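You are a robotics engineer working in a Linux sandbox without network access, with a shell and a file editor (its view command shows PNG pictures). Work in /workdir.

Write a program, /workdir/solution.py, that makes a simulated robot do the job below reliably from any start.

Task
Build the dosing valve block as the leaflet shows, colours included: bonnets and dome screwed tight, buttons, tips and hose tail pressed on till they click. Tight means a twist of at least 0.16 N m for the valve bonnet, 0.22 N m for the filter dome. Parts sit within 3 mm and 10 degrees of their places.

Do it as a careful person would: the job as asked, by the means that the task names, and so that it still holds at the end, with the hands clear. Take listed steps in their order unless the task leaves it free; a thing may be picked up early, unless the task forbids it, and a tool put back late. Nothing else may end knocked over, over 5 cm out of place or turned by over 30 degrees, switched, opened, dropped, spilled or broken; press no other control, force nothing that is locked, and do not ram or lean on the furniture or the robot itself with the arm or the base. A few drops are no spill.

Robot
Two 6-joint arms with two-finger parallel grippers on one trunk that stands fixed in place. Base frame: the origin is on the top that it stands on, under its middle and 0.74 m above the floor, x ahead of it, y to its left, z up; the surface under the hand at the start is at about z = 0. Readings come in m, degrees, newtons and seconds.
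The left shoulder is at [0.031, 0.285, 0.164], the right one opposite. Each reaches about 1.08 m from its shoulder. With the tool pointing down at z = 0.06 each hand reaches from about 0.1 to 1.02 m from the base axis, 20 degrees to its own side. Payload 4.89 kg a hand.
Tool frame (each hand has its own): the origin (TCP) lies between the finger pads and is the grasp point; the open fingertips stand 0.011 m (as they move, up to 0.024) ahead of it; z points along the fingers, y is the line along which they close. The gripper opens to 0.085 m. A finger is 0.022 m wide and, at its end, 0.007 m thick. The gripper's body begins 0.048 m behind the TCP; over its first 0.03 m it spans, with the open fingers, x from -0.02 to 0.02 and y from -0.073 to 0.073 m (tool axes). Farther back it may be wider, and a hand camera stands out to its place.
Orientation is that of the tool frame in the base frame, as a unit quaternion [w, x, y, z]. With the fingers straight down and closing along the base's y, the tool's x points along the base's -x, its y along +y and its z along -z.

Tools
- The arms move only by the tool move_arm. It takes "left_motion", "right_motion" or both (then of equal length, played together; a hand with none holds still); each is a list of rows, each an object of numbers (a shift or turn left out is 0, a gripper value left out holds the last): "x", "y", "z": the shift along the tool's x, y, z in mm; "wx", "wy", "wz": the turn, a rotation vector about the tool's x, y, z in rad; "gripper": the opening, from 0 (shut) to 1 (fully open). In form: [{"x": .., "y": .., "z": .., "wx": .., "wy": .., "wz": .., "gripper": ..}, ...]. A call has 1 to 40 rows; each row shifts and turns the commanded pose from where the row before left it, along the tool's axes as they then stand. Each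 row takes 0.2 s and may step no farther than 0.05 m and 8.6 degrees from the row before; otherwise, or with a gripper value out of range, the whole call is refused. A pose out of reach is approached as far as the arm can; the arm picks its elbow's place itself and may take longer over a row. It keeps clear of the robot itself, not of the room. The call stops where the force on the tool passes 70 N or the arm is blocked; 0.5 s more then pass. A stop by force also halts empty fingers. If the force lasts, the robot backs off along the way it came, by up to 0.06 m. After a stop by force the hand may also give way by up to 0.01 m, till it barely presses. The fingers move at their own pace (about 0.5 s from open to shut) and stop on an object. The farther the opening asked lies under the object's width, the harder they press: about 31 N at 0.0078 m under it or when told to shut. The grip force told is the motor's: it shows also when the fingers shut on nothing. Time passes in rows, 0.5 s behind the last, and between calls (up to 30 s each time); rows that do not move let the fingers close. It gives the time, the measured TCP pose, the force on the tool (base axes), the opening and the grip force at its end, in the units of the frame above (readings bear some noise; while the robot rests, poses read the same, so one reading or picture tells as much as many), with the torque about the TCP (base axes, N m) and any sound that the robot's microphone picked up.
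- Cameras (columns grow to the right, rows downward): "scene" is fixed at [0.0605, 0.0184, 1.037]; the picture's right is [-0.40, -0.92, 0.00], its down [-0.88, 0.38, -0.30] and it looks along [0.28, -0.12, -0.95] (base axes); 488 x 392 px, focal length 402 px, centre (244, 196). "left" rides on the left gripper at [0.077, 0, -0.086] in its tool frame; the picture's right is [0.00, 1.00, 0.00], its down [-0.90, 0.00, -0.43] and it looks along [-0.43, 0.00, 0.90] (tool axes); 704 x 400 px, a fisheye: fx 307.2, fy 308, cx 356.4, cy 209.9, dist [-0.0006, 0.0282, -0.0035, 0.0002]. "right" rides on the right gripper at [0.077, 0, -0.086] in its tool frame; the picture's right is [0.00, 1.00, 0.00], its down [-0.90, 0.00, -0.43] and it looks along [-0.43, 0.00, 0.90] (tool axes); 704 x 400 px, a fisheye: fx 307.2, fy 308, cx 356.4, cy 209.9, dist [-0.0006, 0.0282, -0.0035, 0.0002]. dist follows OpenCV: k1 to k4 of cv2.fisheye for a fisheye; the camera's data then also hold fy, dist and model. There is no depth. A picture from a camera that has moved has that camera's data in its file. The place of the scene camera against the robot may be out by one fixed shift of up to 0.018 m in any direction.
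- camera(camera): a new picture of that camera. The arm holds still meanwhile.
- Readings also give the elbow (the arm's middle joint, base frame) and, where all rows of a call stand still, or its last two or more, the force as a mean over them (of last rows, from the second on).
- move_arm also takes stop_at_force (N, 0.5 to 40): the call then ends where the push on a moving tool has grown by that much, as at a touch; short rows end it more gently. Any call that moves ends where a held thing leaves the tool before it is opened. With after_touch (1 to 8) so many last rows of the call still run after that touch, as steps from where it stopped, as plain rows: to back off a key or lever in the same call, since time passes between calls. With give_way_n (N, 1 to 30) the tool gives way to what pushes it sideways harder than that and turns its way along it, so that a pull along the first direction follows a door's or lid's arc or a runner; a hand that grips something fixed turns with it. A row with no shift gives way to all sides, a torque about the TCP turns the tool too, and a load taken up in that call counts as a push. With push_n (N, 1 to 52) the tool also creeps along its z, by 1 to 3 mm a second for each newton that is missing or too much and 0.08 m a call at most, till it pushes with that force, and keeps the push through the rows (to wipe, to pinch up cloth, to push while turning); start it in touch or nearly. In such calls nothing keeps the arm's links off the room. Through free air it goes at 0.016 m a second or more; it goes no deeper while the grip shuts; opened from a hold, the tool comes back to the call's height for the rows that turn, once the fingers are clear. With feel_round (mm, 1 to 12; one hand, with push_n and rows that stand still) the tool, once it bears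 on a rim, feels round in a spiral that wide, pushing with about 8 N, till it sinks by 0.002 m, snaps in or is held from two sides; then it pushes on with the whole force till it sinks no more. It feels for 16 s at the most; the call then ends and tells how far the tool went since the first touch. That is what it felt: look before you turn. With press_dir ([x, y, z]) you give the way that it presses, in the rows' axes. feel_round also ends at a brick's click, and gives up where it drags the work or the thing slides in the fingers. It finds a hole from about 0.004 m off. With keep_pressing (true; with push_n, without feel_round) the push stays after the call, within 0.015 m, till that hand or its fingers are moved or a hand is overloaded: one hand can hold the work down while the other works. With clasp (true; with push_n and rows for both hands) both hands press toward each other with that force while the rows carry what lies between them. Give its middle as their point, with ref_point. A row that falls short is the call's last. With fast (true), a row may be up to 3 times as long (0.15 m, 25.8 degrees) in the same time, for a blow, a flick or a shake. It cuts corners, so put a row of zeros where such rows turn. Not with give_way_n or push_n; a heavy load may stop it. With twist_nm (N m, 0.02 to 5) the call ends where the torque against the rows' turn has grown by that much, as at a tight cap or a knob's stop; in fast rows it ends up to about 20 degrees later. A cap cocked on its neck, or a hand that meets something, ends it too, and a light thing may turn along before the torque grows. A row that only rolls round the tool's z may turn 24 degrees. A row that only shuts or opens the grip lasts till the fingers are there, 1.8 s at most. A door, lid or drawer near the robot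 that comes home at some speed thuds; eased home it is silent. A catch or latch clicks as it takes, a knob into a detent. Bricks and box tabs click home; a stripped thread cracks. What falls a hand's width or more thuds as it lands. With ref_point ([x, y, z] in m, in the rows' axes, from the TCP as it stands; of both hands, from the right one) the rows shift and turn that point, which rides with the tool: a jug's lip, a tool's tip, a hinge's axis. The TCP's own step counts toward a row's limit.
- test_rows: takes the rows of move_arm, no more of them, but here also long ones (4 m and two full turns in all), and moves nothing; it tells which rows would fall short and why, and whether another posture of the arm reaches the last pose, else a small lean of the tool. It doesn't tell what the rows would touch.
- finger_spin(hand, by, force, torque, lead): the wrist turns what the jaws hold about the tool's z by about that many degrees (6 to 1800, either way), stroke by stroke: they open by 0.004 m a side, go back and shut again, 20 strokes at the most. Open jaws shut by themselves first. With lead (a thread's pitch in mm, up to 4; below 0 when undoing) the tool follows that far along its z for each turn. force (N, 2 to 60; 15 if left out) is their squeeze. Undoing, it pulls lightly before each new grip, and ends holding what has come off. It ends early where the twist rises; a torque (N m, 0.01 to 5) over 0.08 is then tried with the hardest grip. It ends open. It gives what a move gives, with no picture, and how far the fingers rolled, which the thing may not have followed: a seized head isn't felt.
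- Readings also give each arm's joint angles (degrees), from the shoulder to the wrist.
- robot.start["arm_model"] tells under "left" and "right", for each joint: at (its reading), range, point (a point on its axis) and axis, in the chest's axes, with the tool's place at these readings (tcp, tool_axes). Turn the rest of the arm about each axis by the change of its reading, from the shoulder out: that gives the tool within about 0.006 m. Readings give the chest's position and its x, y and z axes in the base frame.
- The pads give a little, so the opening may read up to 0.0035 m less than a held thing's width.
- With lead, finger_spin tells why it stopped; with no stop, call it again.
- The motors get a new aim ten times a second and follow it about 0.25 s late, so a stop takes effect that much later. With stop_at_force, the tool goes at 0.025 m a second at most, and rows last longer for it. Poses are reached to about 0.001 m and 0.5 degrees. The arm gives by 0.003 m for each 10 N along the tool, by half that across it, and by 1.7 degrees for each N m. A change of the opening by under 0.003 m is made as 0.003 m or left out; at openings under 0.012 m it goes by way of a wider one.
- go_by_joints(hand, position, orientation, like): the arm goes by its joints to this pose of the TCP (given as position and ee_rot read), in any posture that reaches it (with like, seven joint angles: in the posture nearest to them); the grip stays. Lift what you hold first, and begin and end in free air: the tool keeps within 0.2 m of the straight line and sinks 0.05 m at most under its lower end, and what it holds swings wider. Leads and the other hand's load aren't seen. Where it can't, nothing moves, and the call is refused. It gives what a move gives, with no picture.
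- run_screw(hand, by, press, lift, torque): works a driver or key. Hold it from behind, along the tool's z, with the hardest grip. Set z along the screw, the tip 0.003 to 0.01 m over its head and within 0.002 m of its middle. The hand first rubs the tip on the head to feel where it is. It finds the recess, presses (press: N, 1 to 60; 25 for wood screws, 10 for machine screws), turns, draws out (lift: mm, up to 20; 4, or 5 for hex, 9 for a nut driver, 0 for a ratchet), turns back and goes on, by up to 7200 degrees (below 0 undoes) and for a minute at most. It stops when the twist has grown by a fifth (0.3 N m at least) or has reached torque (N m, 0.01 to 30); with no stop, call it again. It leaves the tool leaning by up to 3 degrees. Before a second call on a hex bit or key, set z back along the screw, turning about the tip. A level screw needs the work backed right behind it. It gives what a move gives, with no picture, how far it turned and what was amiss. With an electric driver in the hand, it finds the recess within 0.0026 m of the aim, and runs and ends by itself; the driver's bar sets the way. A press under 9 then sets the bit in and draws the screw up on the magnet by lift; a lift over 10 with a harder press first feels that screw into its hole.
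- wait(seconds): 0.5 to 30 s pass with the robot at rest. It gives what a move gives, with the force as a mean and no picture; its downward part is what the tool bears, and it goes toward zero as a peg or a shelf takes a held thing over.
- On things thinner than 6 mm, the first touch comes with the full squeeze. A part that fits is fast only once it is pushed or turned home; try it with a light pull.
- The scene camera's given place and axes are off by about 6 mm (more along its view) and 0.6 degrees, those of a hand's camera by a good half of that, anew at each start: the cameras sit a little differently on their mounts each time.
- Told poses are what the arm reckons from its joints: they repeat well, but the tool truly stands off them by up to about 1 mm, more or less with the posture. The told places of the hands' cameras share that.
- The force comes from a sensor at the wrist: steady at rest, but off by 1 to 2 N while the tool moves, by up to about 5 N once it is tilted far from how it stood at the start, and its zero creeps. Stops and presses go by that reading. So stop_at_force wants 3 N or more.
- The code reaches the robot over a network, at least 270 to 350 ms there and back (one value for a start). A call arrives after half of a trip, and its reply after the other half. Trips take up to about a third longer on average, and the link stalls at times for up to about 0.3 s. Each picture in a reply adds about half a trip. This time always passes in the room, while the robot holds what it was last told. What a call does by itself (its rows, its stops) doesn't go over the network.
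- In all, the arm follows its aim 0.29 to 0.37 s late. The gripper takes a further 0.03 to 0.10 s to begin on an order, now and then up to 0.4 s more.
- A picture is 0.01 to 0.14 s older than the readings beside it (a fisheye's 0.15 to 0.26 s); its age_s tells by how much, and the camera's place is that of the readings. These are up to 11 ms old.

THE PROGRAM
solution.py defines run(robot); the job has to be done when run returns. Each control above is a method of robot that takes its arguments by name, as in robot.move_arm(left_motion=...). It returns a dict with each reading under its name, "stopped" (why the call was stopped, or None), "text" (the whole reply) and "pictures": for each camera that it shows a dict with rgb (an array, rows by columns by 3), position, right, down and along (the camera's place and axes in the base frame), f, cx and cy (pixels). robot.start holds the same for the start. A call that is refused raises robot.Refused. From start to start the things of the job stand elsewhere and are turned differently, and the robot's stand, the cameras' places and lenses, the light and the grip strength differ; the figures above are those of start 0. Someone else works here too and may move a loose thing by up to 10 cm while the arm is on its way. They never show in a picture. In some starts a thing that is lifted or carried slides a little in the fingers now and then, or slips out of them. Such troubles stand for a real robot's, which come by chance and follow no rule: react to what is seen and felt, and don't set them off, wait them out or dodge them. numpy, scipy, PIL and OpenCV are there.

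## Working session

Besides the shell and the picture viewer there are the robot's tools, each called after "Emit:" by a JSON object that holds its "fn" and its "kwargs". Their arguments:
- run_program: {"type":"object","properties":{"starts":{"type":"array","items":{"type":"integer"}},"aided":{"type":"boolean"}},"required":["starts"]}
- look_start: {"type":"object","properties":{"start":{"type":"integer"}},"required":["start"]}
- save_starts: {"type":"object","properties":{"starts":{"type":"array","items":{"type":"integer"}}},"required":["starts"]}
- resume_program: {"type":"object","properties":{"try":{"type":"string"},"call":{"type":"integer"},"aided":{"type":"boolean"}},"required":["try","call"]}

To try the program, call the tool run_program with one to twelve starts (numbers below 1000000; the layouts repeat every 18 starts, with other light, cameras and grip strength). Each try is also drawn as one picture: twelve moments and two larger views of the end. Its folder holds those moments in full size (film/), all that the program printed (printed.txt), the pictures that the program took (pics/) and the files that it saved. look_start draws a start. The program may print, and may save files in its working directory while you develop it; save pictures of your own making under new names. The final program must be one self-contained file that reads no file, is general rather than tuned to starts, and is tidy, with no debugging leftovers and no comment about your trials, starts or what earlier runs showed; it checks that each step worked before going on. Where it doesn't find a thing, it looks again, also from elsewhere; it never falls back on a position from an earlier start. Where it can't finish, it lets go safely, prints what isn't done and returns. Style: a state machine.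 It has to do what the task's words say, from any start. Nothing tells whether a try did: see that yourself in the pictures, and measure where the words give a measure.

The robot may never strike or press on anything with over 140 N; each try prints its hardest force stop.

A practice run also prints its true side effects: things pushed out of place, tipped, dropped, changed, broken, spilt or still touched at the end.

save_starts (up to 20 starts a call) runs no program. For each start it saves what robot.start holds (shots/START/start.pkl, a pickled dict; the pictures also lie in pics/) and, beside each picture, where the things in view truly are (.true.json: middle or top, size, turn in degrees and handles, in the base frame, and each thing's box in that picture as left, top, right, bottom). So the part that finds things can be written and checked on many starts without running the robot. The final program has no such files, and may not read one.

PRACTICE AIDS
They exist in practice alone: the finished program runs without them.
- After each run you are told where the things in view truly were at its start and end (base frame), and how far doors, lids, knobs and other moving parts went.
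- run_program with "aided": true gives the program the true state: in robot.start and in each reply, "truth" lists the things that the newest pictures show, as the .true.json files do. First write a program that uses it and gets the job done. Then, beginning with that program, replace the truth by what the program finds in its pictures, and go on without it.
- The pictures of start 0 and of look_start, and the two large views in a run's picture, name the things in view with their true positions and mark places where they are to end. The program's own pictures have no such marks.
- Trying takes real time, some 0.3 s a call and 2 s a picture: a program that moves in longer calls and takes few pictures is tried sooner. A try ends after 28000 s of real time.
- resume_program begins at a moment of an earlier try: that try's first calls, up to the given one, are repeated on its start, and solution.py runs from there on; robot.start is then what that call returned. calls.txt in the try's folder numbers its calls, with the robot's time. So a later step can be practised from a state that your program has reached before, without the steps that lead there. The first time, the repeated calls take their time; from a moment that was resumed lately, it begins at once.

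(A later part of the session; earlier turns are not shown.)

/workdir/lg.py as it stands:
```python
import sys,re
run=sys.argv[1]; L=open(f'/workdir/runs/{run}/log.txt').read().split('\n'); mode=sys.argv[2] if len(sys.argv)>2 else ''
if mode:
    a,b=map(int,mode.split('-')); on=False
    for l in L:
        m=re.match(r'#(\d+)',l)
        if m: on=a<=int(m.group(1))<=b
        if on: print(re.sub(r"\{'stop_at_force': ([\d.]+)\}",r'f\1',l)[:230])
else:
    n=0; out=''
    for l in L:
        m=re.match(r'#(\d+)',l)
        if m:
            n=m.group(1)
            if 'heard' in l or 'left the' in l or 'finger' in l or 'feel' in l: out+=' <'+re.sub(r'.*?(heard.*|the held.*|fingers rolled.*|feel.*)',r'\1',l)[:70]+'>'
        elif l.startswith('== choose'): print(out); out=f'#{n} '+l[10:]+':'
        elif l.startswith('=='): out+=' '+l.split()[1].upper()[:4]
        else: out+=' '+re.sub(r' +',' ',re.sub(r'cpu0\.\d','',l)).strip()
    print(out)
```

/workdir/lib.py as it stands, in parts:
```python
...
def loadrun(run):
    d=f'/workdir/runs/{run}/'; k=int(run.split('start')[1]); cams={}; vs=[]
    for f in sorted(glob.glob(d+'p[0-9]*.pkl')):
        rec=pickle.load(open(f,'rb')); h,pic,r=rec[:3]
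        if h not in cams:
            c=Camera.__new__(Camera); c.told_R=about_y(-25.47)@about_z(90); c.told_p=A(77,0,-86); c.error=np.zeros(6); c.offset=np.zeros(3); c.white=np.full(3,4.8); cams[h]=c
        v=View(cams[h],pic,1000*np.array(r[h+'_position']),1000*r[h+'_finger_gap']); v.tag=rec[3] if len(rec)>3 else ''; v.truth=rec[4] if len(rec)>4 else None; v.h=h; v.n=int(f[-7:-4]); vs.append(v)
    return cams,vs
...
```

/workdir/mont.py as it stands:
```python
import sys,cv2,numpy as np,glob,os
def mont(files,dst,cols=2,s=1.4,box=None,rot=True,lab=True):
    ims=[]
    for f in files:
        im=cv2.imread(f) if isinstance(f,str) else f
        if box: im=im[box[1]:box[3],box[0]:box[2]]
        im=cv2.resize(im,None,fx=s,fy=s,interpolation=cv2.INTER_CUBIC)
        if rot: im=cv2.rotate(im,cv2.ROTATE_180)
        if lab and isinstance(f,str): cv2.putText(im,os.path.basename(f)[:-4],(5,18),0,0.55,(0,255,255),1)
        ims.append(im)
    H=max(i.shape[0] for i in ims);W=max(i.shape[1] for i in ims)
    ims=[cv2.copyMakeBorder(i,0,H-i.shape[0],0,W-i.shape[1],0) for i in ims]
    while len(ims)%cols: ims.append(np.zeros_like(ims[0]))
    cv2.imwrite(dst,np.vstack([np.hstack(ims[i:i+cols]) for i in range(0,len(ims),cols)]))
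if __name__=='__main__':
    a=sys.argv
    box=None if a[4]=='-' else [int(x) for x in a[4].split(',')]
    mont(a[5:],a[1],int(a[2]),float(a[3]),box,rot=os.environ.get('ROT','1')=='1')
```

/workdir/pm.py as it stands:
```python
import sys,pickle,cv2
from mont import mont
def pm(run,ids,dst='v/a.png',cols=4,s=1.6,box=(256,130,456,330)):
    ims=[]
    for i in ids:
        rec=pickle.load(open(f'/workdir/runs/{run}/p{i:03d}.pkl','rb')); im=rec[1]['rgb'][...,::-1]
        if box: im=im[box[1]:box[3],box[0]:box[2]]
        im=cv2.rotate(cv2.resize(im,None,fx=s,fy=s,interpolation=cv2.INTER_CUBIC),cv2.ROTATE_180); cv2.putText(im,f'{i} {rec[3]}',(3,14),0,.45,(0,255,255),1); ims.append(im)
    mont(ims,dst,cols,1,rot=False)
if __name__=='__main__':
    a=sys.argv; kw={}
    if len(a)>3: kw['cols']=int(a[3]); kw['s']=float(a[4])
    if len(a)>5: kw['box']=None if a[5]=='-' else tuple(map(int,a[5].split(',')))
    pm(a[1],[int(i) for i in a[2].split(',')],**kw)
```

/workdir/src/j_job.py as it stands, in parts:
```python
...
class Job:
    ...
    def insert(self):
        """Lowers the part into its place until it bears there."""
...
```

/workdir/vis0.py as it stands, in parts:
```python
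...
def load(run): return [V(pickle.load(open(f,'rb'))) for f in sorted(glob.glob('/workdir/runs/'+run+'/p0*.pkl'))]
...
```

```bash
cd /workdir && python lg.py 008_start1 | cut -c1-900 | head -20; python lg.py 008_start1 158-190
```

```text
 SURV survey yellow tip [255. 95.2 25.3] l0.0 h-149 s1.39 orange gasket [ 254.9 -115.2 18.6] l0.0 h-41 s1.36 blue button [274.7 254.9 17.5] l0.0 h109 s1.34 white nozzle [350.1 185.9 26.2] l0.0 h95 s1.31 white bonnet [ 365. -345.2 34.7] l0.0 h55 s1.30 red button [ 274.8 -345.4 17.8] l0.0 h46 s1.25 green seat [215.9 -59.9 15.7] l0.0 h-103 s1.23 green seat [304.7 164.8 15.7] l0.0 h79 s1.21 teal filter [ 322.9 -298.3 29.7] l0.0 h19 s1.21 white bonnet [365. 254.8 34.9] l0.0 h19 s1.21 brass hose tail [254.9 15. 33.2] l0.0 h-41 s1.14 blue stem [413. 220.2 44.8] l0.0 h34 s1.09 black nozzle [ 384.8 -254.9 26.2] l0.0 h-145 s1.05 steel spring [493.1 199.4 18.7] l0.0 h32 s1.01 red stem [ 465.3 -255.1 44.7] l0.0 h-172 s0.96 black dome [434.7 305.1 36.7] l0.0 h-144 s0.90 steel spring [350.8 170.7 19.5] l6.5 h105 s0.70 purple tip [ 218.2 -160. 16.7] l91.8 h175 s0.76 cpu12.7
#51 gasket (left) : PLAN right [ 238.8 -110.9 38.7] h75 t0.0 open 21 > [425.3 61.9 86.3] h0 t0.0 APPR follow orange gasket [ 255.1 -114.9 18.5] l0.0 h67 s1.30 d[ 0.2 0.3 -0. ] snug 0.56 PICK CARR AIM in_hand gasket d[-0.7 0. -0.1] turn[ 0. 0.2 -0. ] s1.24 snug 0.41 block_now [425.32 -44.87 42.73] -0.01 snug 0.66 INSE CHEC CHECK gasket (left) [0. 0.3 0.7] lean 1.0 s0.32 snug 0.41 0 0
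#64 seat (middle) : PLAN left [304.7 164.8 40.6] h0 t0.0 open 34 > [425.3 -44.9 87.1] h0 t-0.0 APPR follow green seat [304.9 165.1 15.7] l0.0 h-35 s1.20 d[0.3 0.3 0. ] snug 0.71 PICK CARR AIM in_hand seat d[0. 0.1 0. ] turn[ 0. 0.2 -0. ] s0.87 snug 0.47 block_now [425.19 -44.96 42.73] -0.01 snug 0.86 INSE CHEC CHECK seat (middle) [0. 0.3 0.2] lean 0.2 s0.77 snug 0.51 0 0
#79 seat (right) : PLAN left [215.9 -59.9 40.6] h0 t0.0 open 34 > [ 425.2 -135. 87.1] h0 t0.0 APPR follow green seat [215.9 -59.9 15.7] l0.0 h-27 s1.17 d[-0. -0. 0.] snug 0.70 PICK CARR AIM in_hand seat d[-0. 0. 0.] turn[ 0. 0.5 -0. ] s0.94 snug 0.50 block_now [425.2 -44.84 42.73] 0.02 snug 0.82 INSE CHEC CHECK seat (right) [ 0. -0.3 0.4] lean 0.9 s0.81 snug 0.56 0 0
#93 filter (left) : PLAN right [ 322.9 -298.3 57.7] h0 t0.0 open 32 > [425.2 45.2 104.7] h0 t-0.0 APPR follow teal filter [ 323.2 -298.1 29.7] l0.0 h25 s1.11 d[0.3 0.2 0. ] snug 0.64 PICK CARR AIM in_hand filter d[-0.1 0. -0. ] turn[ 0.2 0.9 -0. ] s0.84 snug 0.55 block_now [425.42 -44.75 42.73] 0.01 snug 0.69 INSE CHEC CHECK filter (left) [ 0. 0.1 -0. ] lean 0.6 s0.81 snug 0.56 0 0
#108 blue stem (middle) : PLAN left [413. 220.2 79.9] h0 t0.0 open 20 > [425.4 -44.8 121.8] h0 t-0.0 APPR follow blue stem [413.2 219.7 44.9] l0.0 h53 s1.06 d[ 0.2 -0.4 0. ] snug 0.62 PICK CARR AIM in_hand stem d[-0.2 -0. -0.1] turn[ 0.1 0.3 -0. ] s0.92 snug 0.58 block_now [425.13 -45.06 42.73] 0.01 snug 0.84 INSE CHEC CHECK blue stem (middle) [-0. 0.4 -0. ] lean 0.4 s1.05 snug 0.58 0 0
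#123 red stem (right) : PLAN right [ 465.3 -255.1 79.8] h0 t0.0 open 20 > [ 425.2 -135.1 121.8] h0 t0.0 APPR follow red stem [ 465.3 -255.1 44.7] l0.0 h151 s1.14 d[-0. -0.1 -0. ] snug 0.55 PICK CARR AIM in_hand stem d[-0.2 -0. -0. ] turn[ 0.1 -0. -0. ] s0.83 snug 0.56 block_now [425.27 -44.85 42.73] 0.02 snug 0.61 INSE CHEC CHECK red stem (right) [-0. -0. 0.3] lean 0.6 s1.08 snug 0.61 0 0
#138 spring (middle) : PLAN left [493.1 199.4 40.8] h0 t0.0 open 26 > [425.3 -44.9 119.8] h0 t-0.0 APPR follow steel spring [494.6 199.1 18.7] l0.0 h-15 s1.20 d[ 1.5 -0.4 0. ] snug 0.42 PICK CARR AIM in_hand spring d[-0. -0.1 -0. ] turn[ 0. -0.1 -0. ] s1.40 snug 0.49 block_now [425.18 -44.93 42.73] 0.03 snug 0.85 INSE CHEC CHECK spring (middle) [0. 0.2 1. ] lean 1.3 s0.80 snug 0.46 0 0
#152 spring (right) : INSP examine steel spring [360.5 158.9 19.4] l65.1 h123 s0.34 snug 0.23 n2 cpu1.2
#156 spring (right) {'setback': 1}: SEAR survey steel spring [ 463.1 -326.2 19.4] l6.1 h-8 s0.83 cpu1.4
#162 spring (right) {'setback': 1, 'mirage': 1}: INSP examine steel spring [ 465.1 -324.8 18.7] l0.0 h-151 s0.69 snug 0.36 n2 cpu2.0 PLAN right [ 465.1 -324.8 40.8] h15 t0.0 open 26 > [ 425.2 -134.9 119.8] h0 t0.0 APPR follow steel spring [ 465.1 -324.8 18.7] l0.0 h-158 s1.02 d[-0. -0. -0.] snug 0.39 PICK CARR AIM in_hand spring d[-0.8 0.2 -0.1] turn[ -0. -22. -0.] s1.35 snug 0.58 block_now [425.21 -44.7 42.73] 0.01 snug 0.61 INSE <feel_round': 3, 'press_dir': [-0.38244084806848816, -0.003922470236599> AIM in_hand spring d[-0.2 0.2 -0. ] turn[ 0. -1.1 0. ] s0.55 snug 0.48 block_now [425.24 -44.62 42.73] 0.01 snug 0.59 INSE <feel_round': 3, 'press_dir': [-0.4012014353245948, -0.0039141603446301> CHEC CHECK spring (right) [-0. 0.3 9.8] lean 0.8 s-0.00 snug 0.16 0 0
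#186 dome (left) : PLAN left [434.7 305.1 62.2] h0 t0.0 open 51 > [425.2 45.4 109.2] h0 t0.0 APPR follow black dome [434.1 305.5 36.7] l0.0 h-133 s0.00 d[-0.6 0.4 -0. ] snug 0.09 INSP examine None
#193 dome (left) {'setback': 2}: SEAR survey black dome [413.3 258.1 36.7] l0.0 h28 s1.01 cpu1.3
#199 dome (left) {'setback': 2, 'mirage': 1}: PLAN left [413.3 258.1 62.2] h0 t0.0 open 51 > [425.2 45.4 109.2] h0 t-0.0 APPR follow black dome [413.1 258.2 36.7] l0.0 h13 s0.00 d[-0.3 0.1 -0. ] snug 0.65 INSP examine black dome [413.6 258.4 36.7] l0.0 h94 s1.24 snug 0.53 n2 cpu1.1 PLAN left [413.6 258.4 62.2] h0 t0.0 open 51 > [425.2 45.4 109.2] h0 t0.0 APPR follow black dome [413.1 258.1 36.7] l0.0 h91 s0.00 d[-0.5 -0.3 -0. ] snug 0.61 INSP examine black dome [413.2 258.3 36.8] l0.0 h83 s1.26 snug 0.54 n2 cpu1.0 PLAN left [413.2 258.3 62.2] h0 t0.0 open 51 > [425.2 45.4 109.2] h0 t-0.0 APPR follow black dome [413.1 258.1 36.7] l0.0 h99 s0.00 d[-0.2 -0.2 -0. ] snug 0.66 INSP examine black dome [413.3 258.7 36.7] l0.0 h96 s1.30 snug 0.55 n2 PLAN left [413.3 258.7 62.2] h-15 t0.0 open 51 > [425.2 45.4 109.2] h0 t0.0 APPR follow black dome [413.2 258.5 36.7] l0.0 h135 s0.00 d[-0.1 -0.2 -0.
#158 pic 46 7 search
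#159 634/393s move_a l [356.3 170.2 152.4] F [-0.4  0.7 -0.1] Tz 0.01 g 85.1/0   
#160 pic 47 7 search
#161 640/397s move_a l [350.5 176.7 152.5] F [0.6 0.1 0.1] Tz 0.02 g 85.1/0   
#162 pic 48 7 search
    survey 
      steel spring [ 463.1 -326.2   19.4] l6.1 h-8 s0.83 cpu1.4
== choose spring (right) {'setback': 1, 'mirage': 1}
== inspect spring (right) {'setback': 1, 'mirage': 1}
#163 650/404s move_a l [479.6 500.2 359.7] F [ 0.  -0.5 -0.1] Tz 0.00 g 85.1/0   
#164 654/408s move_a r [ 462.5 -324.8   56.3] F [ 0.1  0.1 -0.6] Tz -0.01 g 84.8/0   
#165 pic 49 7 inspect
#166 662/413s move_a r [ 462.3 -327.5   56.2] F [1.  0.6 0.4] Tz -0.01 g 84.8/0   
#167 pic 50 7 inspect
    examine steel spring [ 465.1 -324.8   18.7] l0.0 h-151 s0.69 snug 0.36 n2 cpu2.0
== plan spring (right) {'setback': 1, 'mirage': 1}
     right [ 465.1 -324.8   40.8] h15 t0.0 open 26 > [ 425.2 -134.9  119.8] h0 t0.0 
== approach spring (right) {'setback': 1, 'mirage': 1}
#168 672/419s move_a r [ 465.3 -324.8   86. ] F [ 0.7 -0.3  0.1] Tz -0.02 g 25.9/0   
#169 pic 51 7 approach
    follow steel spring [ 465.1 -324.8   18.7] l0.0 h-158 s1.02 d[-0. -0. -0.] snug 0.39 cpu0.0
== pick spring (right) {'setback': 1, 'mirage': 1}
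#170 678/424s move_a r [ 465.2 -324.6   41.1] F [ 0.7  0.1 -0.3] Tz 0.00 g 25.9/0 f4.5  
#171 680/426s move_a r [ 465.3 -324.6   41.1] F [ 0.9  0.1 -0.2] Tz 0.00 g 14.4/35   
#172 684/428s move_a r [ 465.4 -324.6   85.7] F [ 0.2  0.1 -0.5] Tz -0.03 g 14.4/35   
== carry spring (right) {'setback': 1, 'mirage': 1}
#173 691/432s move_a r [ 425.2 -135.7  169.3] F [0.6 0.  0. ] Tz -0.01 g 14.4/35   
== aim spring (right) {'setback': 1, 'mirage': 1}
#174 pic 52 7 aim
    in_hand spring d[-0.8  0.2 -0.1] turn[ -0. -22.  -0.] s1.35 snug 0.58 cpu0.0
    block_now [425.21 -44.7   42.73] 0.01 snug 0.61 cpu0.0
== insert spring (right) {'setback': 1, 'mirage': 1}
#175 699/436s move_a r [ 433.2 -135.   149.9] F [ 1.  -0.9 -0.6] Tz -0.05 g 14.4/35 f4.5  
#176 704/437s move_a r [ 433.8 -135.   146.6] F [ 1.  -0.8  0.2] Tz -0.02 g 14.4/35 f4.5 stopped in row 4 (right hand): TOUCH 
#177 739/445s move_a r [ 436.9 -134.6  134.1] F [ 1.7 -0.6  0.7] Tz -0.04 g 14.4/35 {'push_n': 9, 'feel_round': 3, 'press_dir': [-0.38244084806848816, -0.0039224702365998785, 0.9239716510522404]} stopped in row 8 (right hand): it 
#178 748/447s move_a r [ 434.  -135.   167.2] F [ 1.3 -0.4 -1.3] Tz -0.02 g 14.4/35   
== aim spring (right) {'setback': 2, 'mirage': 1, 'insert': 1}
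#179 pic 53 7 aim
    in_hand spring d[-0.2  0.2 -0. ] turn[ 0.  -1.1  0. ] s0.55 snug 0.48 cpu0.1
    block_now [425.24 -44.62  42.73] 0.01 snug 0.59 cpu0.1
== insert spring (right) {'setback': 2, 'mirage': 1, 'insert': 1}
#180 758/450s move_a r [ 432.9 -134.8  149.5] F [ 1.2 -0.3 -0.7] Tz 0.01 g 14.4/35 f4.5  
#181 765/452s move_a r [ 433.5 -135.   144. ] F [ 2.  -0.6 -1.2] Tz -0.02 g 14.4/35 f4.5 stopped in row 5 (right hand): TOUCH 
#182 805/460s move_a r [ 438.5 -134.7  110.5] F [ 1.6 -1.   1. ] Tz -0.06 g 14.4/34 {'push_n': 9, 'feel_round': 3, 'press_dir': [-0.4012014353245948, -0.003914160344630193, 0.9159814886964797]} stopped in row 8 (right hand): it sa
#183 810/462s move_a r [ 438.4 -134.7  110.5] F [ 1.4 -0.9 -0.4] Tz -0.06 g 22.7/0   
#184 813/464s move_a r [ 438.6 -135.   160.1] F [ 1.9 -1.  -1.4] Tz -0.08 g 22.7/0   
== check spring (right) {'setback': 2, 'mirage': 1, 'insert': 1}
#185 817/468s move_a r [ 415.9 -134.7  116.9] F [0.3 0.7 0.5] Tz -0.06 g 85.1/0   
#186 pic 54 7 check
    CHECK spring (right) [-0.   0.3  9.8] lean 0.8 s-0.00 snug 0.16 0 0
== choose dome (left) 
== plan dome (left) 
     left [434.7 305.1  62.2] h0 t0.0 open 51 > [425.2  45.4 109.2] h0 t0.0 
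== approach dome (left) 
#187 823/473s move_a r [ 479.6 -500.4  359.7] F [ 0.8  0.4 -0.4] Tz -0.01 g 85.1/0   
#188 831/477s move_a l [435.3 304.8 107.2] F [ 0.2 -0.5  0.3] Tz 0.02 g 50.6/0   
#189 pic 55 8 approach
    follow black dome [434.1 305.5  36.7] l0.0 h-133 s0.00 d[-0.6  0.4 -0. ] snug 0.09 cpu0.0
== inspect dome (left) {'setback': 1}
#190 837/481s move_a l [431.8 311.1  95. ] F [ 0.2 -0.4  0.2] Tz 0.00 g 85.1/0   
```

```bash
cd /workdir && python lg.py 008_start0 | cut -c1-700; ls runs/008_start0 | grep -v '^p[0-9]'; du -sh runs; df -h /workdir | tail -1
```

```text
 SURV survey yellow tip [254.9 45.2 25.5] l0.0 h-63 s1.41 orange gasket [ 254.9 -164.9 18.4] l0.0 h142 s1.36 red button [ 274.8 -395.1 17. ] l0.0 h72 s1.35 blue button [274.9 205.2 17. ] l0.0 h-150 s1.33 white nozzle [400. 135.8 26.6] l0.0 h63 s1.31 green seat [305. 115.3 16.1] l0.0 h114 s1.23 white bonnet [ 364.9 -395.1 35.1] l0.0 h62 s1.21 teal filter [ 175.2 -180.8 21.1] l0.0 h-77 s1.18 green seat [ 146.1 -241.6 7.1] l0.0 h-55 s1.16 black dome [434.8 255.1 37.8] l1.9 h144 s1.14 blue stem [431.2 94.8 45.4] l0.0 h-25 s1.11 red stem [ 465. -305.1 45.1] l0.0 h55 s1.04 steel spring [ 464.9 -374.5 19.1] l0.0 h133 s0.96 black nozzle [ 385. -304.9 26.6] l0.0 h65 s0.95 steel spring [493.6 -80.9 19
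#51 gasket (left) : PLAN right [ 238.7 -160.6 38.5] h75 t0.0 open 21 > [425.2 11.7 86.7] h0 t-0.0 APPR follow orange gasket [ 255.4 -164.3 18.4] l0.0 h69 s1.31 d[0.6 0.5 0. ] snug 0.70 PICK CARR AIM in_hand gasket d[ 0.2 -0.1 -0. ] turn[ 0. -0.4 0. ] s1.21 snug 0.54 block_now [425.08 -94.82 43.1 ] -0.04 snug 0.85 INSE CHEC CHECK gasket (left) [0. 0.1 0.4] lean 0.4 s0.33 snug 0.43 0 0
#64 seat (middle) : PLAN right [ 149.8 -239.4 31.5] h30 t12.0 open 34 > [429.4 -94.8 87. ] h0 t12.0 APPR follow green seat [ 146.5 -241.9 7.1] l0.0 h29 s1.33 d[ 0.5 -0.3 -0. ] snug 0.74 PICK INSP examine green seat [ 146.6 -241.6 7.7] l0.0 h78 s1.36 snug 0.74 n1 PLAN right [ 149.7 -238.6 32.1] h45 t12.0 open 34 > [429.4 -94.8 87. ] h0 t12.0 APPR follow green seat [ 145.9 -242.3 7.7] l0.0 h88 s1.33 d[-0.7 -0.7 -0. ] snug 0.80 PICK CARR AIM in_hand seat d[-1. 0. -0.1] turn[-0. 0.4 -0. ] s0.91 snug 0.55 block_now [425.39 -95.08 43.1 ] -0.02 snug 0.85 INSE CHEC CHECK seat (middle) [ 0. 0.2 -0. ] lean 1.2 s0.88 snug 0.48 0 0
#90 seat (right) : PLAN left [305. 115.3 41. ] h0 t0.0 open 34 > [ 425.4 -185.1 87.5] h0 t0.0 APPR follow green seat [304.7 115.1 16.1] l0.0 h55 s1.28 d[-0.3 -0.2 -0. ] snug 0.70 PICK CARR AIM in_hand seat d[ 0.2 -0.1 0.1] turn[ 0. 0.3 -0. ] s0.86 snug 0.48 block_now [425.08 -94.99 43.1 ] -0.03 snug 0.69 INSE CHEC CHECK seat (right) [0. 0.1 0.1] lean 1.7 s0.84 snug 0.56 0 0
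#105 filter (left) : PLAN right [ 175.2 -180.8 49. ] h0 t0.0 open 32 > [425.1 -5. 105. ] h0 t-0.0 APPR follow teal filter [ 175.6 -181.1 21.1] l0.0 h-74 s1.07 d[ 0.5 -0.3 0. ] snug 0.64 PICK CARR AIM in_hand filter d[ 0.2 0. -0.1] turn[0. 0.2 0. ] s0.86 snug 0.67 block_now [425.24 -95.04 43.1 ] -0.04 snug 0.87 INSE CHEC CHECK filter (left) [-0. 0.3 0.2] lean 1.3 s0.79 snug 0.54 0 0
#120 blue stem (middle) : PLAN left [431.2 94.8 80.5] h0 t0.0 open 20 > [425.2 -95. 122.2] h0 t-0.0 APPR follow blue stem [430.8 95.2 45.4] l0.0 h0 s1.00 d[-0.3 0.4 -0. ] snug 0.55 PICK CARR AIM in_hand stem d[-0.2 -0. -0. ] turn[ 0.1 -0.4 -0. ] s0.80 snug 0.55 block_now [425.09 -95. 43.1 ] -0.03 snug 0.70 INSE CHEC CHECK blue stem (middle) [ 0. 0. -0.5] lean 0.5 s1.08 snug 0.55 0 0
#135 red stem (right) : PLAN right [ 465. -305.1 80.2] h0 t0.0 open 20 > [ 425. -185. 122.2] h0 t-0.0 APPR follow red stem [ 465.3 -305.1 45.1] l0.0 h62 s1.15 d[ 0.3 -0. -0. ] snug 0.63 PICK CARR AIM in_hand stem d[-0.3 -0. -0.1] turn[ 0.1 0. -0. ] s0.96 snug 0.62 block_now [425.33 -94.9 43.1 ] -0.03 snug 0.83 INSE CHEC CHECK red stem (right) [-0. -0.5 0.2] lean 0.5 s1.14 snug 0.61 0 0
#150 spring (middle) : PLAN right [493.6 -80.9 41.2] h0 t0.0 open 26 > [425.3 -94.9 120.2] h0 t0.0 APPR follow steel spring [494.1 -81.1 19.1] l0.0 h92 s1.19 d[ 0.5 -0.2 -0. ] snug 0.49 PICK CARR AIM in_hand spring d[-0.3 0.1 -0.1] turn[-0.1 -5.9 0. ] s1.43 snug 0.55 block_now [424.94 -94.97 43.1 ] -0.04 snug 0.85 INSE CHEC CHECK spring (middle) [0. 0.1 0.1] lean 0.7 s1.13 snug 0.60 0 0
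#163 spring (right) : PLAN right [ 464.9 -374.5 41.2] h0 t0.0 open 26 > [ 424.9 -185. 120.2] h0 t0.0 APPR follow steel spring [ 465.4 -374.5 19.1] l0.0 h129 s1.27 d[ 0.5 0. -0. ] snug 0.51 PICK CARR AIM in_hand spring d[-0.9 -0.1 -0.1] turn[0. 0.3 0. ] s1.47 snug 0.56 block_now [425.15 -94.97 43.1 ] -0.03 snug 0.83 INSE CHEC CHECK spring (right) [0. 0.1 0.4] lean 1.3 s0.76 snug 0.50 0 0
#176 dome (left) : INSP examine black dome [435.2 255.2 37.1] l0.0 h142 s1.17 snug 0.45 n2 cpu1.0 PLAN left [435.2 255.2 62.6] h0 t0.0 open 51 > [425.2 -5. 109.6] h0 t0.0 APPR follow black dome [434.8 254.9 37.1] l0.0 h166 s1.39 d[-0.3 -0.3 -0. ] snug 0.56 PICK CARR AIM in_hand dome d[-0.1 0.1 0.1] turn[ 0. -0.7 -0. ] s0.90 snug 0.51 block_now [424.92 -95.18 43.1 ] -0.04 snug 0.71 INSE SCRE <fingers rolled: 1037.0 | strokes: 8> CHEC CHECK dome (left) [-0. 0.3 -0.5] lean 0.3 s0.60 snug 0.36 0 True
#199 bonnet (middle) : PLAN right [ 364.9 -395.1 62.5] h0 t0.0 open 51 > [424.9 -95.2 106.5] h0 t-0.0 APPR follow white bonnet [ 365.6 -394.9 35.1] l0.0 h81 s1.17 d[ 0.7 0.1 -0. ] snug 0.64 PICK CARR AIM in_hand bonnet d[0.2 0. 0.2] turn[-0. -0. 0.] s1.16 snug 0.60 block_now [424.64 -94.56 43.1 ] 0.02 snug 0.80 INSE SCRE <fingers rolled: 1030.0 | strokes: 7> <fingers rolled: 29.0 | strokes: 2> CHEC CHECK bonnet (middle) [0.1 0. 0.4] lean 0.3 s1.05 snug 0.49 0 True
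#219 bonnet (right) : INSP examine white bonnet [348.2 214.7 29.6] l88.1 h30 s0.62 snug 0.18 n3 cpu2.1 PLAN left [363.6 223.8 41.7] h30 t40.0 open 51 > [354.6 219.7 53.4] h30 t-48.1 STAGED APPR follow white bonnet [347. 217.2 29.6] l88.1 h28 s1.14 d[-1.2 2.4 -0. ] snug 0.59 PICK CARR AIM in_hand bonnet d[-0.5 -0.1 0.1] turn[ 0. -0.7 -0.1] s0.78 snug 0.52 SET_ INSP examine white bonnet [364.8 225.9 35.2] l0.0 h-125 s1.14 snug 0.59 n2 cpu1.0 PLAN left [364.8 225.9 62.5] h0 t0.0 open 51 > [ 424.7 -184.6 106.5] h0 t0.0 APPR follow white bonnet [364.9 226. 35.1] l0.0 h-59 s1.22 d[ 0. 0.2 -0. ] snug 0.61 PICK CARR AIM in_hand bonnet d[-0. 0.1 0.1] turn[-0.1 -0.5 0. ] s1.08 snug 0.53 block_now [424
#259 blue button (middle) : PLAN left [274.9 205.2 37.1] h0 t0.0 open 38 > [424.6 -94.8 139.3] h0 t0.0 APPR follow blue button [275.3 205.3 17. ] l0.0 h-157 s1.28 d[0.4 0.1 0. ] snug 0.76 PICK CARR AIM in_hand button d[-0. 0.1 -0.2] turn[-0. -0.9 -0. ] s1.01 snug 0.65 block_now [424.48 -94.88 43.1 ] 0.04 snug 0.53 INSE <heard: snap> CHEC CHECK blue button (middle) [ 0. -0.2 0.1] lean 0.7 s1.20 snug 0.53 1 0
#273 red button (right) : PLAN right [ 278.8 -395.1 36.7] h0 t12.0 open 38 > [ 428.6 -184.9 138.8] h0 t12.0 APPR follow red button [ 275.5 -395.3 17. ] l0.0 h79 s1.38 d[ 0.7 -0.2 0. ] snug 0.76 PICK CARR AIM in_hand button d[ 0.1 -0. -0.2] turn[0. 0.1 0. ] s1.10 snug 0.64 block_now [424.82 -94.6 43.1 ] 0.10 snug 0.73 INSE <heard: snap> CHEC CHECK red button (right) [-0. -0.2 0.9] lean 0.4 s1.10 snug 0.52 1 0
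#288 white nozzle (middle) : PLAN left [400. 135.8 55. ] h0 t0.0 open 34 > [372.8 -94.7 81. ] h0 t-0.0 APPR follow white nozzle [399.8 135.8 26.6] l0.0 h63 s1.34 d[-0.2 0. 0. ] snug 0.62 PICK CARR AIM in_hand nozzle d[0. 0. 0.1] turn[-0. 0.7 -0. ] s0.69 snug 0.47 block_now [424.63 -94.99 43.1 ] 0.10 snug 0.57 INSE CHEC CHECK white nozzle (middle) [ 0. -0. 0.1] lean 0.6 s1.18 snug 0.70 0 0
#303 black nozzle (right) : PLAN right [ 385. -304.9 55. ] h0 t0.0 open 34 > [ 372.8 -185.1 81. ] h0 t-0.0 APPR follow black nozzle [ 385.2 -305.1 26.6] l0.0 h45 s1.18 d[ 0.2 -0.2 -0. ] snug 0.64 PICK CARR AIM in_hand nozzle d[-0.1 0. 0.1] turn[0. 0.1 0. ] s0.84 snug 0.54 block_now [424.8 -94.49 43.1 ] 0.13 snug 0.80 INSE CHEC CHECK black nozzle (right) [ 0. -0.1 -0.2] lean 1.3 s1.15 snug 0.72 0 0
#318 hose tail (left) : PLAN right [254.8 -34.6 61.5] h0 t0.0 open 24 > [372.6 -4.6 88.2] h0 t-0.0 APPR follow brass hose tail [255.3 -35. 33.4] l0.0 h33 s1.37 d[ 0.5 -0.4 -0. ] snug 0.46 PICK CARR AIM in_hand hose tail d[ 0. 0. -0.] turn[-0. 2. 0.] s1.18 snug 0.43 block_now [424.79 -94.89 43.1 ] 0.15 snug 0.84 INSE PRES <heard: snap> CHEC CHECK hose tail (left) [-0. 0. 1.8] lean 0.8 s1.17 snug 0.47 1 0
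#336 yellow tip (middle) : PLAN right [254.9 45.2 47.4] h0 t0.0 open 25 > [372.8 -95. 92.5] h0 t-0.0 APPR follow yellow tip [255.3 45.1 25.5] l0.0 h-12 s1.63 d[ 0.4 -0.2 0. ] snug 0.51 PICK CARR AIM in_hand tip d[-0.3 0. -0. ] turn[-0. 0.3 -0. ] s1.07 snug 0.50 block_now [424.54 -94.73 43.1 ] 0.13 snug 0.72 INSE <feel_round': 3} stopped in row 8 (right hand): it sank and bears again> CHEC CHECK yellow tip (middle) [-0. 0.6 1. ] lean 1.1 s1.43 snug 0.57 1 0
#350 purple tip (right) : INSP examine purple tip [ 286.8 -229.9 16.4] l89.8 h74 s1.36 snug 0.58 n3 cpu2.7 PLAN right [ 290.9 -215.4 36.1] h74 t35.0 open 25 > [ 353.2 -184.8 85.8] h0 t-54.8 APPR follow purple tip [ 287.1 -229.7 16.4] l89.8 h75 s1.19 d[0.3 0.3 0. ] snug 0.67 PICK CARR AIM in_hand tip d[-0. -0. -0.] turn[ 0. -0.2 -0. ] s0.92 snug 0.58 block_now [424.94 -94.68 43.1 ] 0.17 snug 0.65 INSE <feel_round': 3, 'press_dir': [0.8168350242396573, 0.002759577784593436> PRES <heard: snap> CHEC CHECK purple tip (right) [-0. -0.4 -0. ] lean 1.1 s1.35 snug 0.48 1 0
#375 end : FINI 
calls.txt
film
film.png
log.txt
pics
printed.txt
solution.py
states.pk
1.2G	runs
/dev/vda        252G  2.6G   79G   4% /
```

```bash
cd /workdir && cat > t30.py <<'E'
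from lib import *
for run in ['008_start1','008_start0']:
    cams,vs=loadrun(run)
    for v in vs:
        if 'aim' in v.tag and v.tag.split()[0] in('6','7'):
            print(run,v.n,v.tag,v.tool_p.round(1))
            for t in v.truth or []:
                if 'spring' in t['name']: print('   ',t)
E
python t30.py; python pm.py 008_start1 51,52,53,54 4 2.5 296,150,416,290
```

```text
008_start1 42 6 aim [425.2 -45.1 168.2]
    {'name': 'valve spring', 'centre': [0.424, -0.045, 0.148], 'size': [0.015, 0.015, 0.02], 'yaw': 16.0, 'tilt': 0, 'foot_top_z': [0.137, 0.158]}
    {'name': 'valve spring', 'centre': [0.465, -0.325, 0.019], 'size': [0.015, 0.015, 0.02], 'yaw': -90.0, 'tilt': 0, 'foot_top_z': [0.009, 0.029]}
008_start1 52 7 aim [ 425.2 -135.7  169.3]
    {'name': 'valve spring', 'centre': [0.424, -0.045, 0.083], 'size': [0.015, 0.015, 0.02], 'yaw': 16.0, 'tilt': 0, 'foot_top_z': [0.073, 0.093]}
    {'name': 'valve spring', 'centre': [0.425, -0.136, 0.148], 'size': [0.015, 0.015, 0.02], 'yaw': -105.0, 'tilt': 1, 'foot_top_z': [0.138, 0.158]}
008_start1 53 7 aim [ 434.  -135.   167.2]
    {'name': 'valve spring', 'centre': [0.424, -0.045, 0.083], 'size': [0.015, 0.015, 0.02], 'yaw': 16.0, 'tilt': 0, 'foot_top_z': [0.073, 0.093]}
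    {'name': 'valve spring', 'centre': [0.425, -0.135, 0.148], 'size': [0.015, 0.015, 0.02], 'yaw': -104.0, 'tilt': 22, 'foot_top_z': [0.135, 0.16]}
008_start0 44 6 aim [425.1 -95.  169.1]
    {'name': 'valve spring', 'centre': [0.426, -0.095, 0.148], 'size': [0.015, 0.015, 0.02], 'yaw': 123.0, 'tilt': 0, 'foot_top_z': [0.138, 0.158]}
    {'name': 'valve spring', 'centre': [0.465, -0.375, 0.019], 'size': [0.015, 0.015, 0.02], 'yaw': -90.0, 'tilt': 0, 'foot_top_z': [0.009, 0.029]}
008_start0 47 7 aim [ 424.4 -184.8  168.5]
    {'name': 'valve spring', 'centre': [0.423, -0.095, 0.083], 'size': [0.015, 0.015, 0.02], 'yaw': 123.0, 'tilt': 0, 'foot_top_z': [0.073, 0.093]}
    {'name': 'valve spring', 'centre': [0.424, -0.185, 0.147], 'size': [0.015, 0.015, 0.02], 'yaw': -90.0, 'tilt': 0, 'foot_top_z': [0.137, 0.157]}
```

View /workdir/v/a.png

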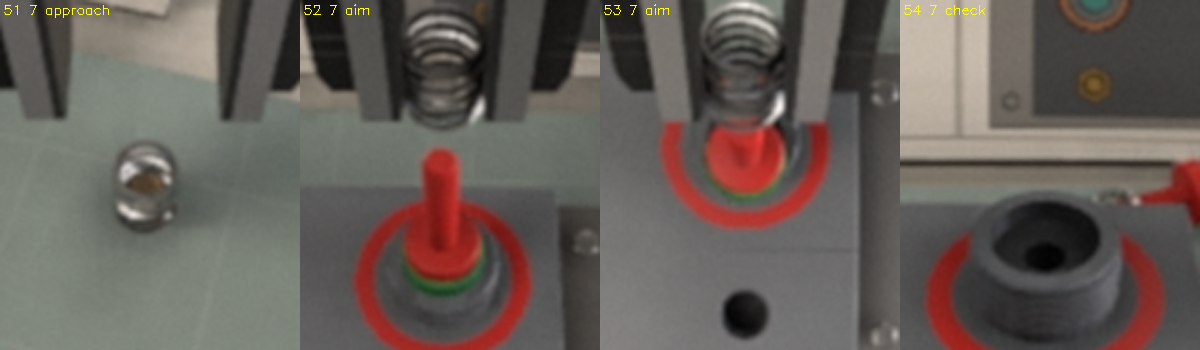

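```bash
cd /workdir && grep -l test_rows *.py runs/*/solution.py | head; grep -h -A6 test_rows runs/005*/solution.py runs/004*/solution.py 2>/dev/null | head -40; ls; ls runs | sed 's/_start.*//' | uniq -c; grep -h "robot's body" runs/008_start0/log.txt | cut -c1-500 | head -5
```

```text
dev.py
runs/004_start9/solution.py
    log(robot.test_rows(right_motion=[{'x':250,'y':-100,'z':220}])['text'])
    log(robot.test_rows(right_motion=[{'x':50}]))
__pycache__
dev.py
devsol.py
e5.py
e6.py
e7.py
exp.py
fit0.py
geo.py
lg.py
lib.py
mont.py
pf.py
pics
pm.py
r5.py
runs
shots
solution.py
src
start0
t1.py
t10.py
t11.py
t12.py
t13.py
t14.py
t15.py
t16.py
t17.py
t18.py
t19.py
t2.py
t20.py
t21.py
t22.py
t23.py
t24.py
t25.py
t26.py
t3.py
t30.py
t4.py
t5.py
t6.py
t7.py
t8.py
t9.py
up.py
v
vis0.py
      1 002
      3 003
      1 004
      1 005
     12 006
      5 007
      2 008
#67 224/143s move_a r [ 149.2 -238.5   73.3] F [0.  0.3 0.7] Tz 0.02 g 34.1/0 {'stop_at_force': 4.5}  right hand out of reach, approached as far as the arm can: row 2 (row 2: the arm would meet the robot's body; short by 0.004 m and 0.0 degrees)
#70 230/148s move_a r [ 148.4 -238.2  118. ] F [ 0.1 -0.1  0.4] Tz -0.01 g 85.2/0   right hand out of reach, approached as far as the arm can: row 3 (row 3: the arm would meet the robot's body; short by 0.0 m and 5.0 degrees)
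#71 231/149s move_a r [ 148.5 -238.2  118.2] F [0.  0.1 0.1] Tz 0.00 g 85.2/0   right hand out of reach, approached as far as the arm can: row 1 (row 1: the arm would meet the robot's body; short by 0.001 m and 7.0 degrees)
#72 233/150s move_a r [ 148.5 -238.2  118.2] F [ 0.2  0.1 -0.4] Tz 0.00 g 85.2/0   right hand out of reach, approached as far as the arm can: row 1 (row 1: the arm would meet the robot's body; short by 0.001 m and 7.0 degrees)
#73 234/151s move_a r [ 148.5 -238.2  118.2] F [0.2 0.  0.3] Tz -0.01 g 85.2/0   right hand out of reach, approached as far as the arm can: row 1 (row 1: the arm would meet the robot's body; short by 0.001 m and 6.0 degrees)
```

```bash
cd /workdir && grep -h "pic.*8 approach" runs/008_start1/log.txt runs/008_start0/log.txt | head -20; python - <<'E'
import sys; sys.path.insert(0,'/workdir')
import pickle,cv2
from mont import mont
ims=[]
for run,i in (('008_start0',51),('008_start1',61),('008_start1',62),('008_start1',63)):
    rec=pickle.load(open(f'/workdir/runs/{run}/p{i:03d}.pkl','rb')); im=rec[1]['rgb'][100:300,256:456,::-1]; print(rec[3])
    ims.append(cv2.rotate(cv2.resize(im,None,fx=1.6,fy=1.6),cv2.ROTATE_180))
mont(ims,'/workdir/v/a.png',4,1,rot=False)
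E
```

```text
#189 pic 55 8 approach
#201 pic 61 8 approach
#207 pic 64 8 approach
#213 pic 67 8 approach
#219 pic 70 8 approach
#225 pic 73 8 approach
#231 pic 76 8 approach
#237 pic 79 8 approach
#243 pic 82 8 approach
#249 pic 85 8 approach
#255 pic 88 8 approach
#261 pic 91 8 approach
#267 pic 94 8 approach
#183 pic 51 8 approach
8 approach
8 approach
8 inspect
8 inspect
```

View /workdir/v/a.png

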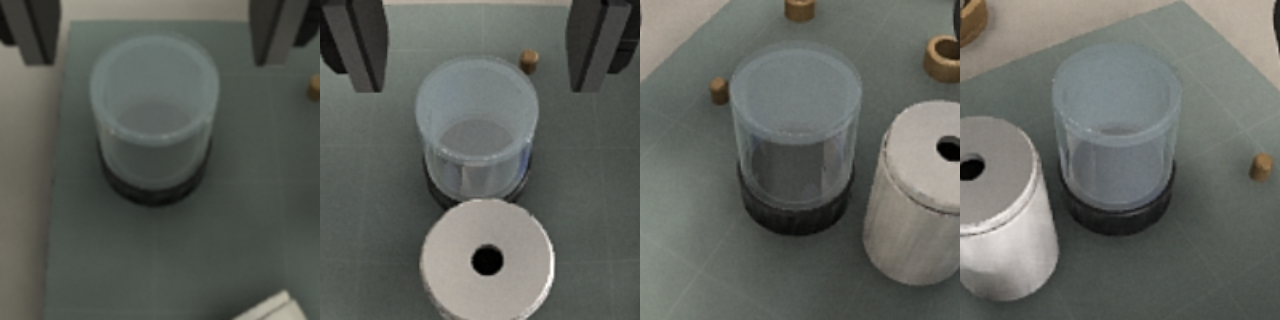

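```bash
cd /workdir && grep -n -B1 -A12 -i "fall short\|reach" runs/004_start9/log.txt | cut -c1-700 | head -50; grep -n "test_rows" -B3 -A3 runs/004_start9/calls.txt | head; grep -h "robot's body" runs/008_start0/log.txt | cut -c1-700 | tail -1; cat runs/008_start0/calls.txt | sed -n 60,72p | cut -c1-200
```

```text
100-go right [ 0.35 -0.12  0.25] -90 0 err [ 1.  -0.1 -0.1] [-0.24 -0.08 -0.16] None [27.3, -11.8, 0.0, 114.8, 103.2, 90.2, 117.1] [0.0, -0.1, 0.0] 0.0172
101:right hand would fall short: row 1 (row 1: the arm would meet the other arm; short by 0.05 m and 0.0 degrees; another posture of the arm reaches the last pose)
102:{'stopped': None, 'text': 'every row is in reach', 'every row is in reach': '', 'pictures': {}}
98-98 151.3 s camera
99-99 157.7 s move_arm
100-100 158.1 s camera
101:101 158.6 s test_rows
102:102 159.0 s test_rows
#366 2335/1142s move_a r [ 353.7 -185.7   83.3] F [1.4 1.1 5.4] Tz 0.12 g 13.9/31 {'push_n': 9, 'feel_round': 3, 'press_dir': [0.8168350242396573, 0.0027595777845934367, 0.5768647396916726]}  right hand out of reach, approached as far as the arm can: row 8 (row 8: the arm would meet the robot's body; short by 0.0 m and 0.0 degrees) | the right tool went since the first touch: [0.0001, -0.0008, -0.0029]
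60 129.5 s move_arm
61 131.1 s move_arm
62 133.2 s move_arm
63 136.2 s move_arm
64 136.5 s camera
65 141.0 s move_arm
66 141.3 s camera
67 142.8 s move_arm
68 144.2 s move_arm
69 146.1 s move_arm
70 147.7 s move_arm
71 148.8 s move_arm
72 149.9 s move_arm
```

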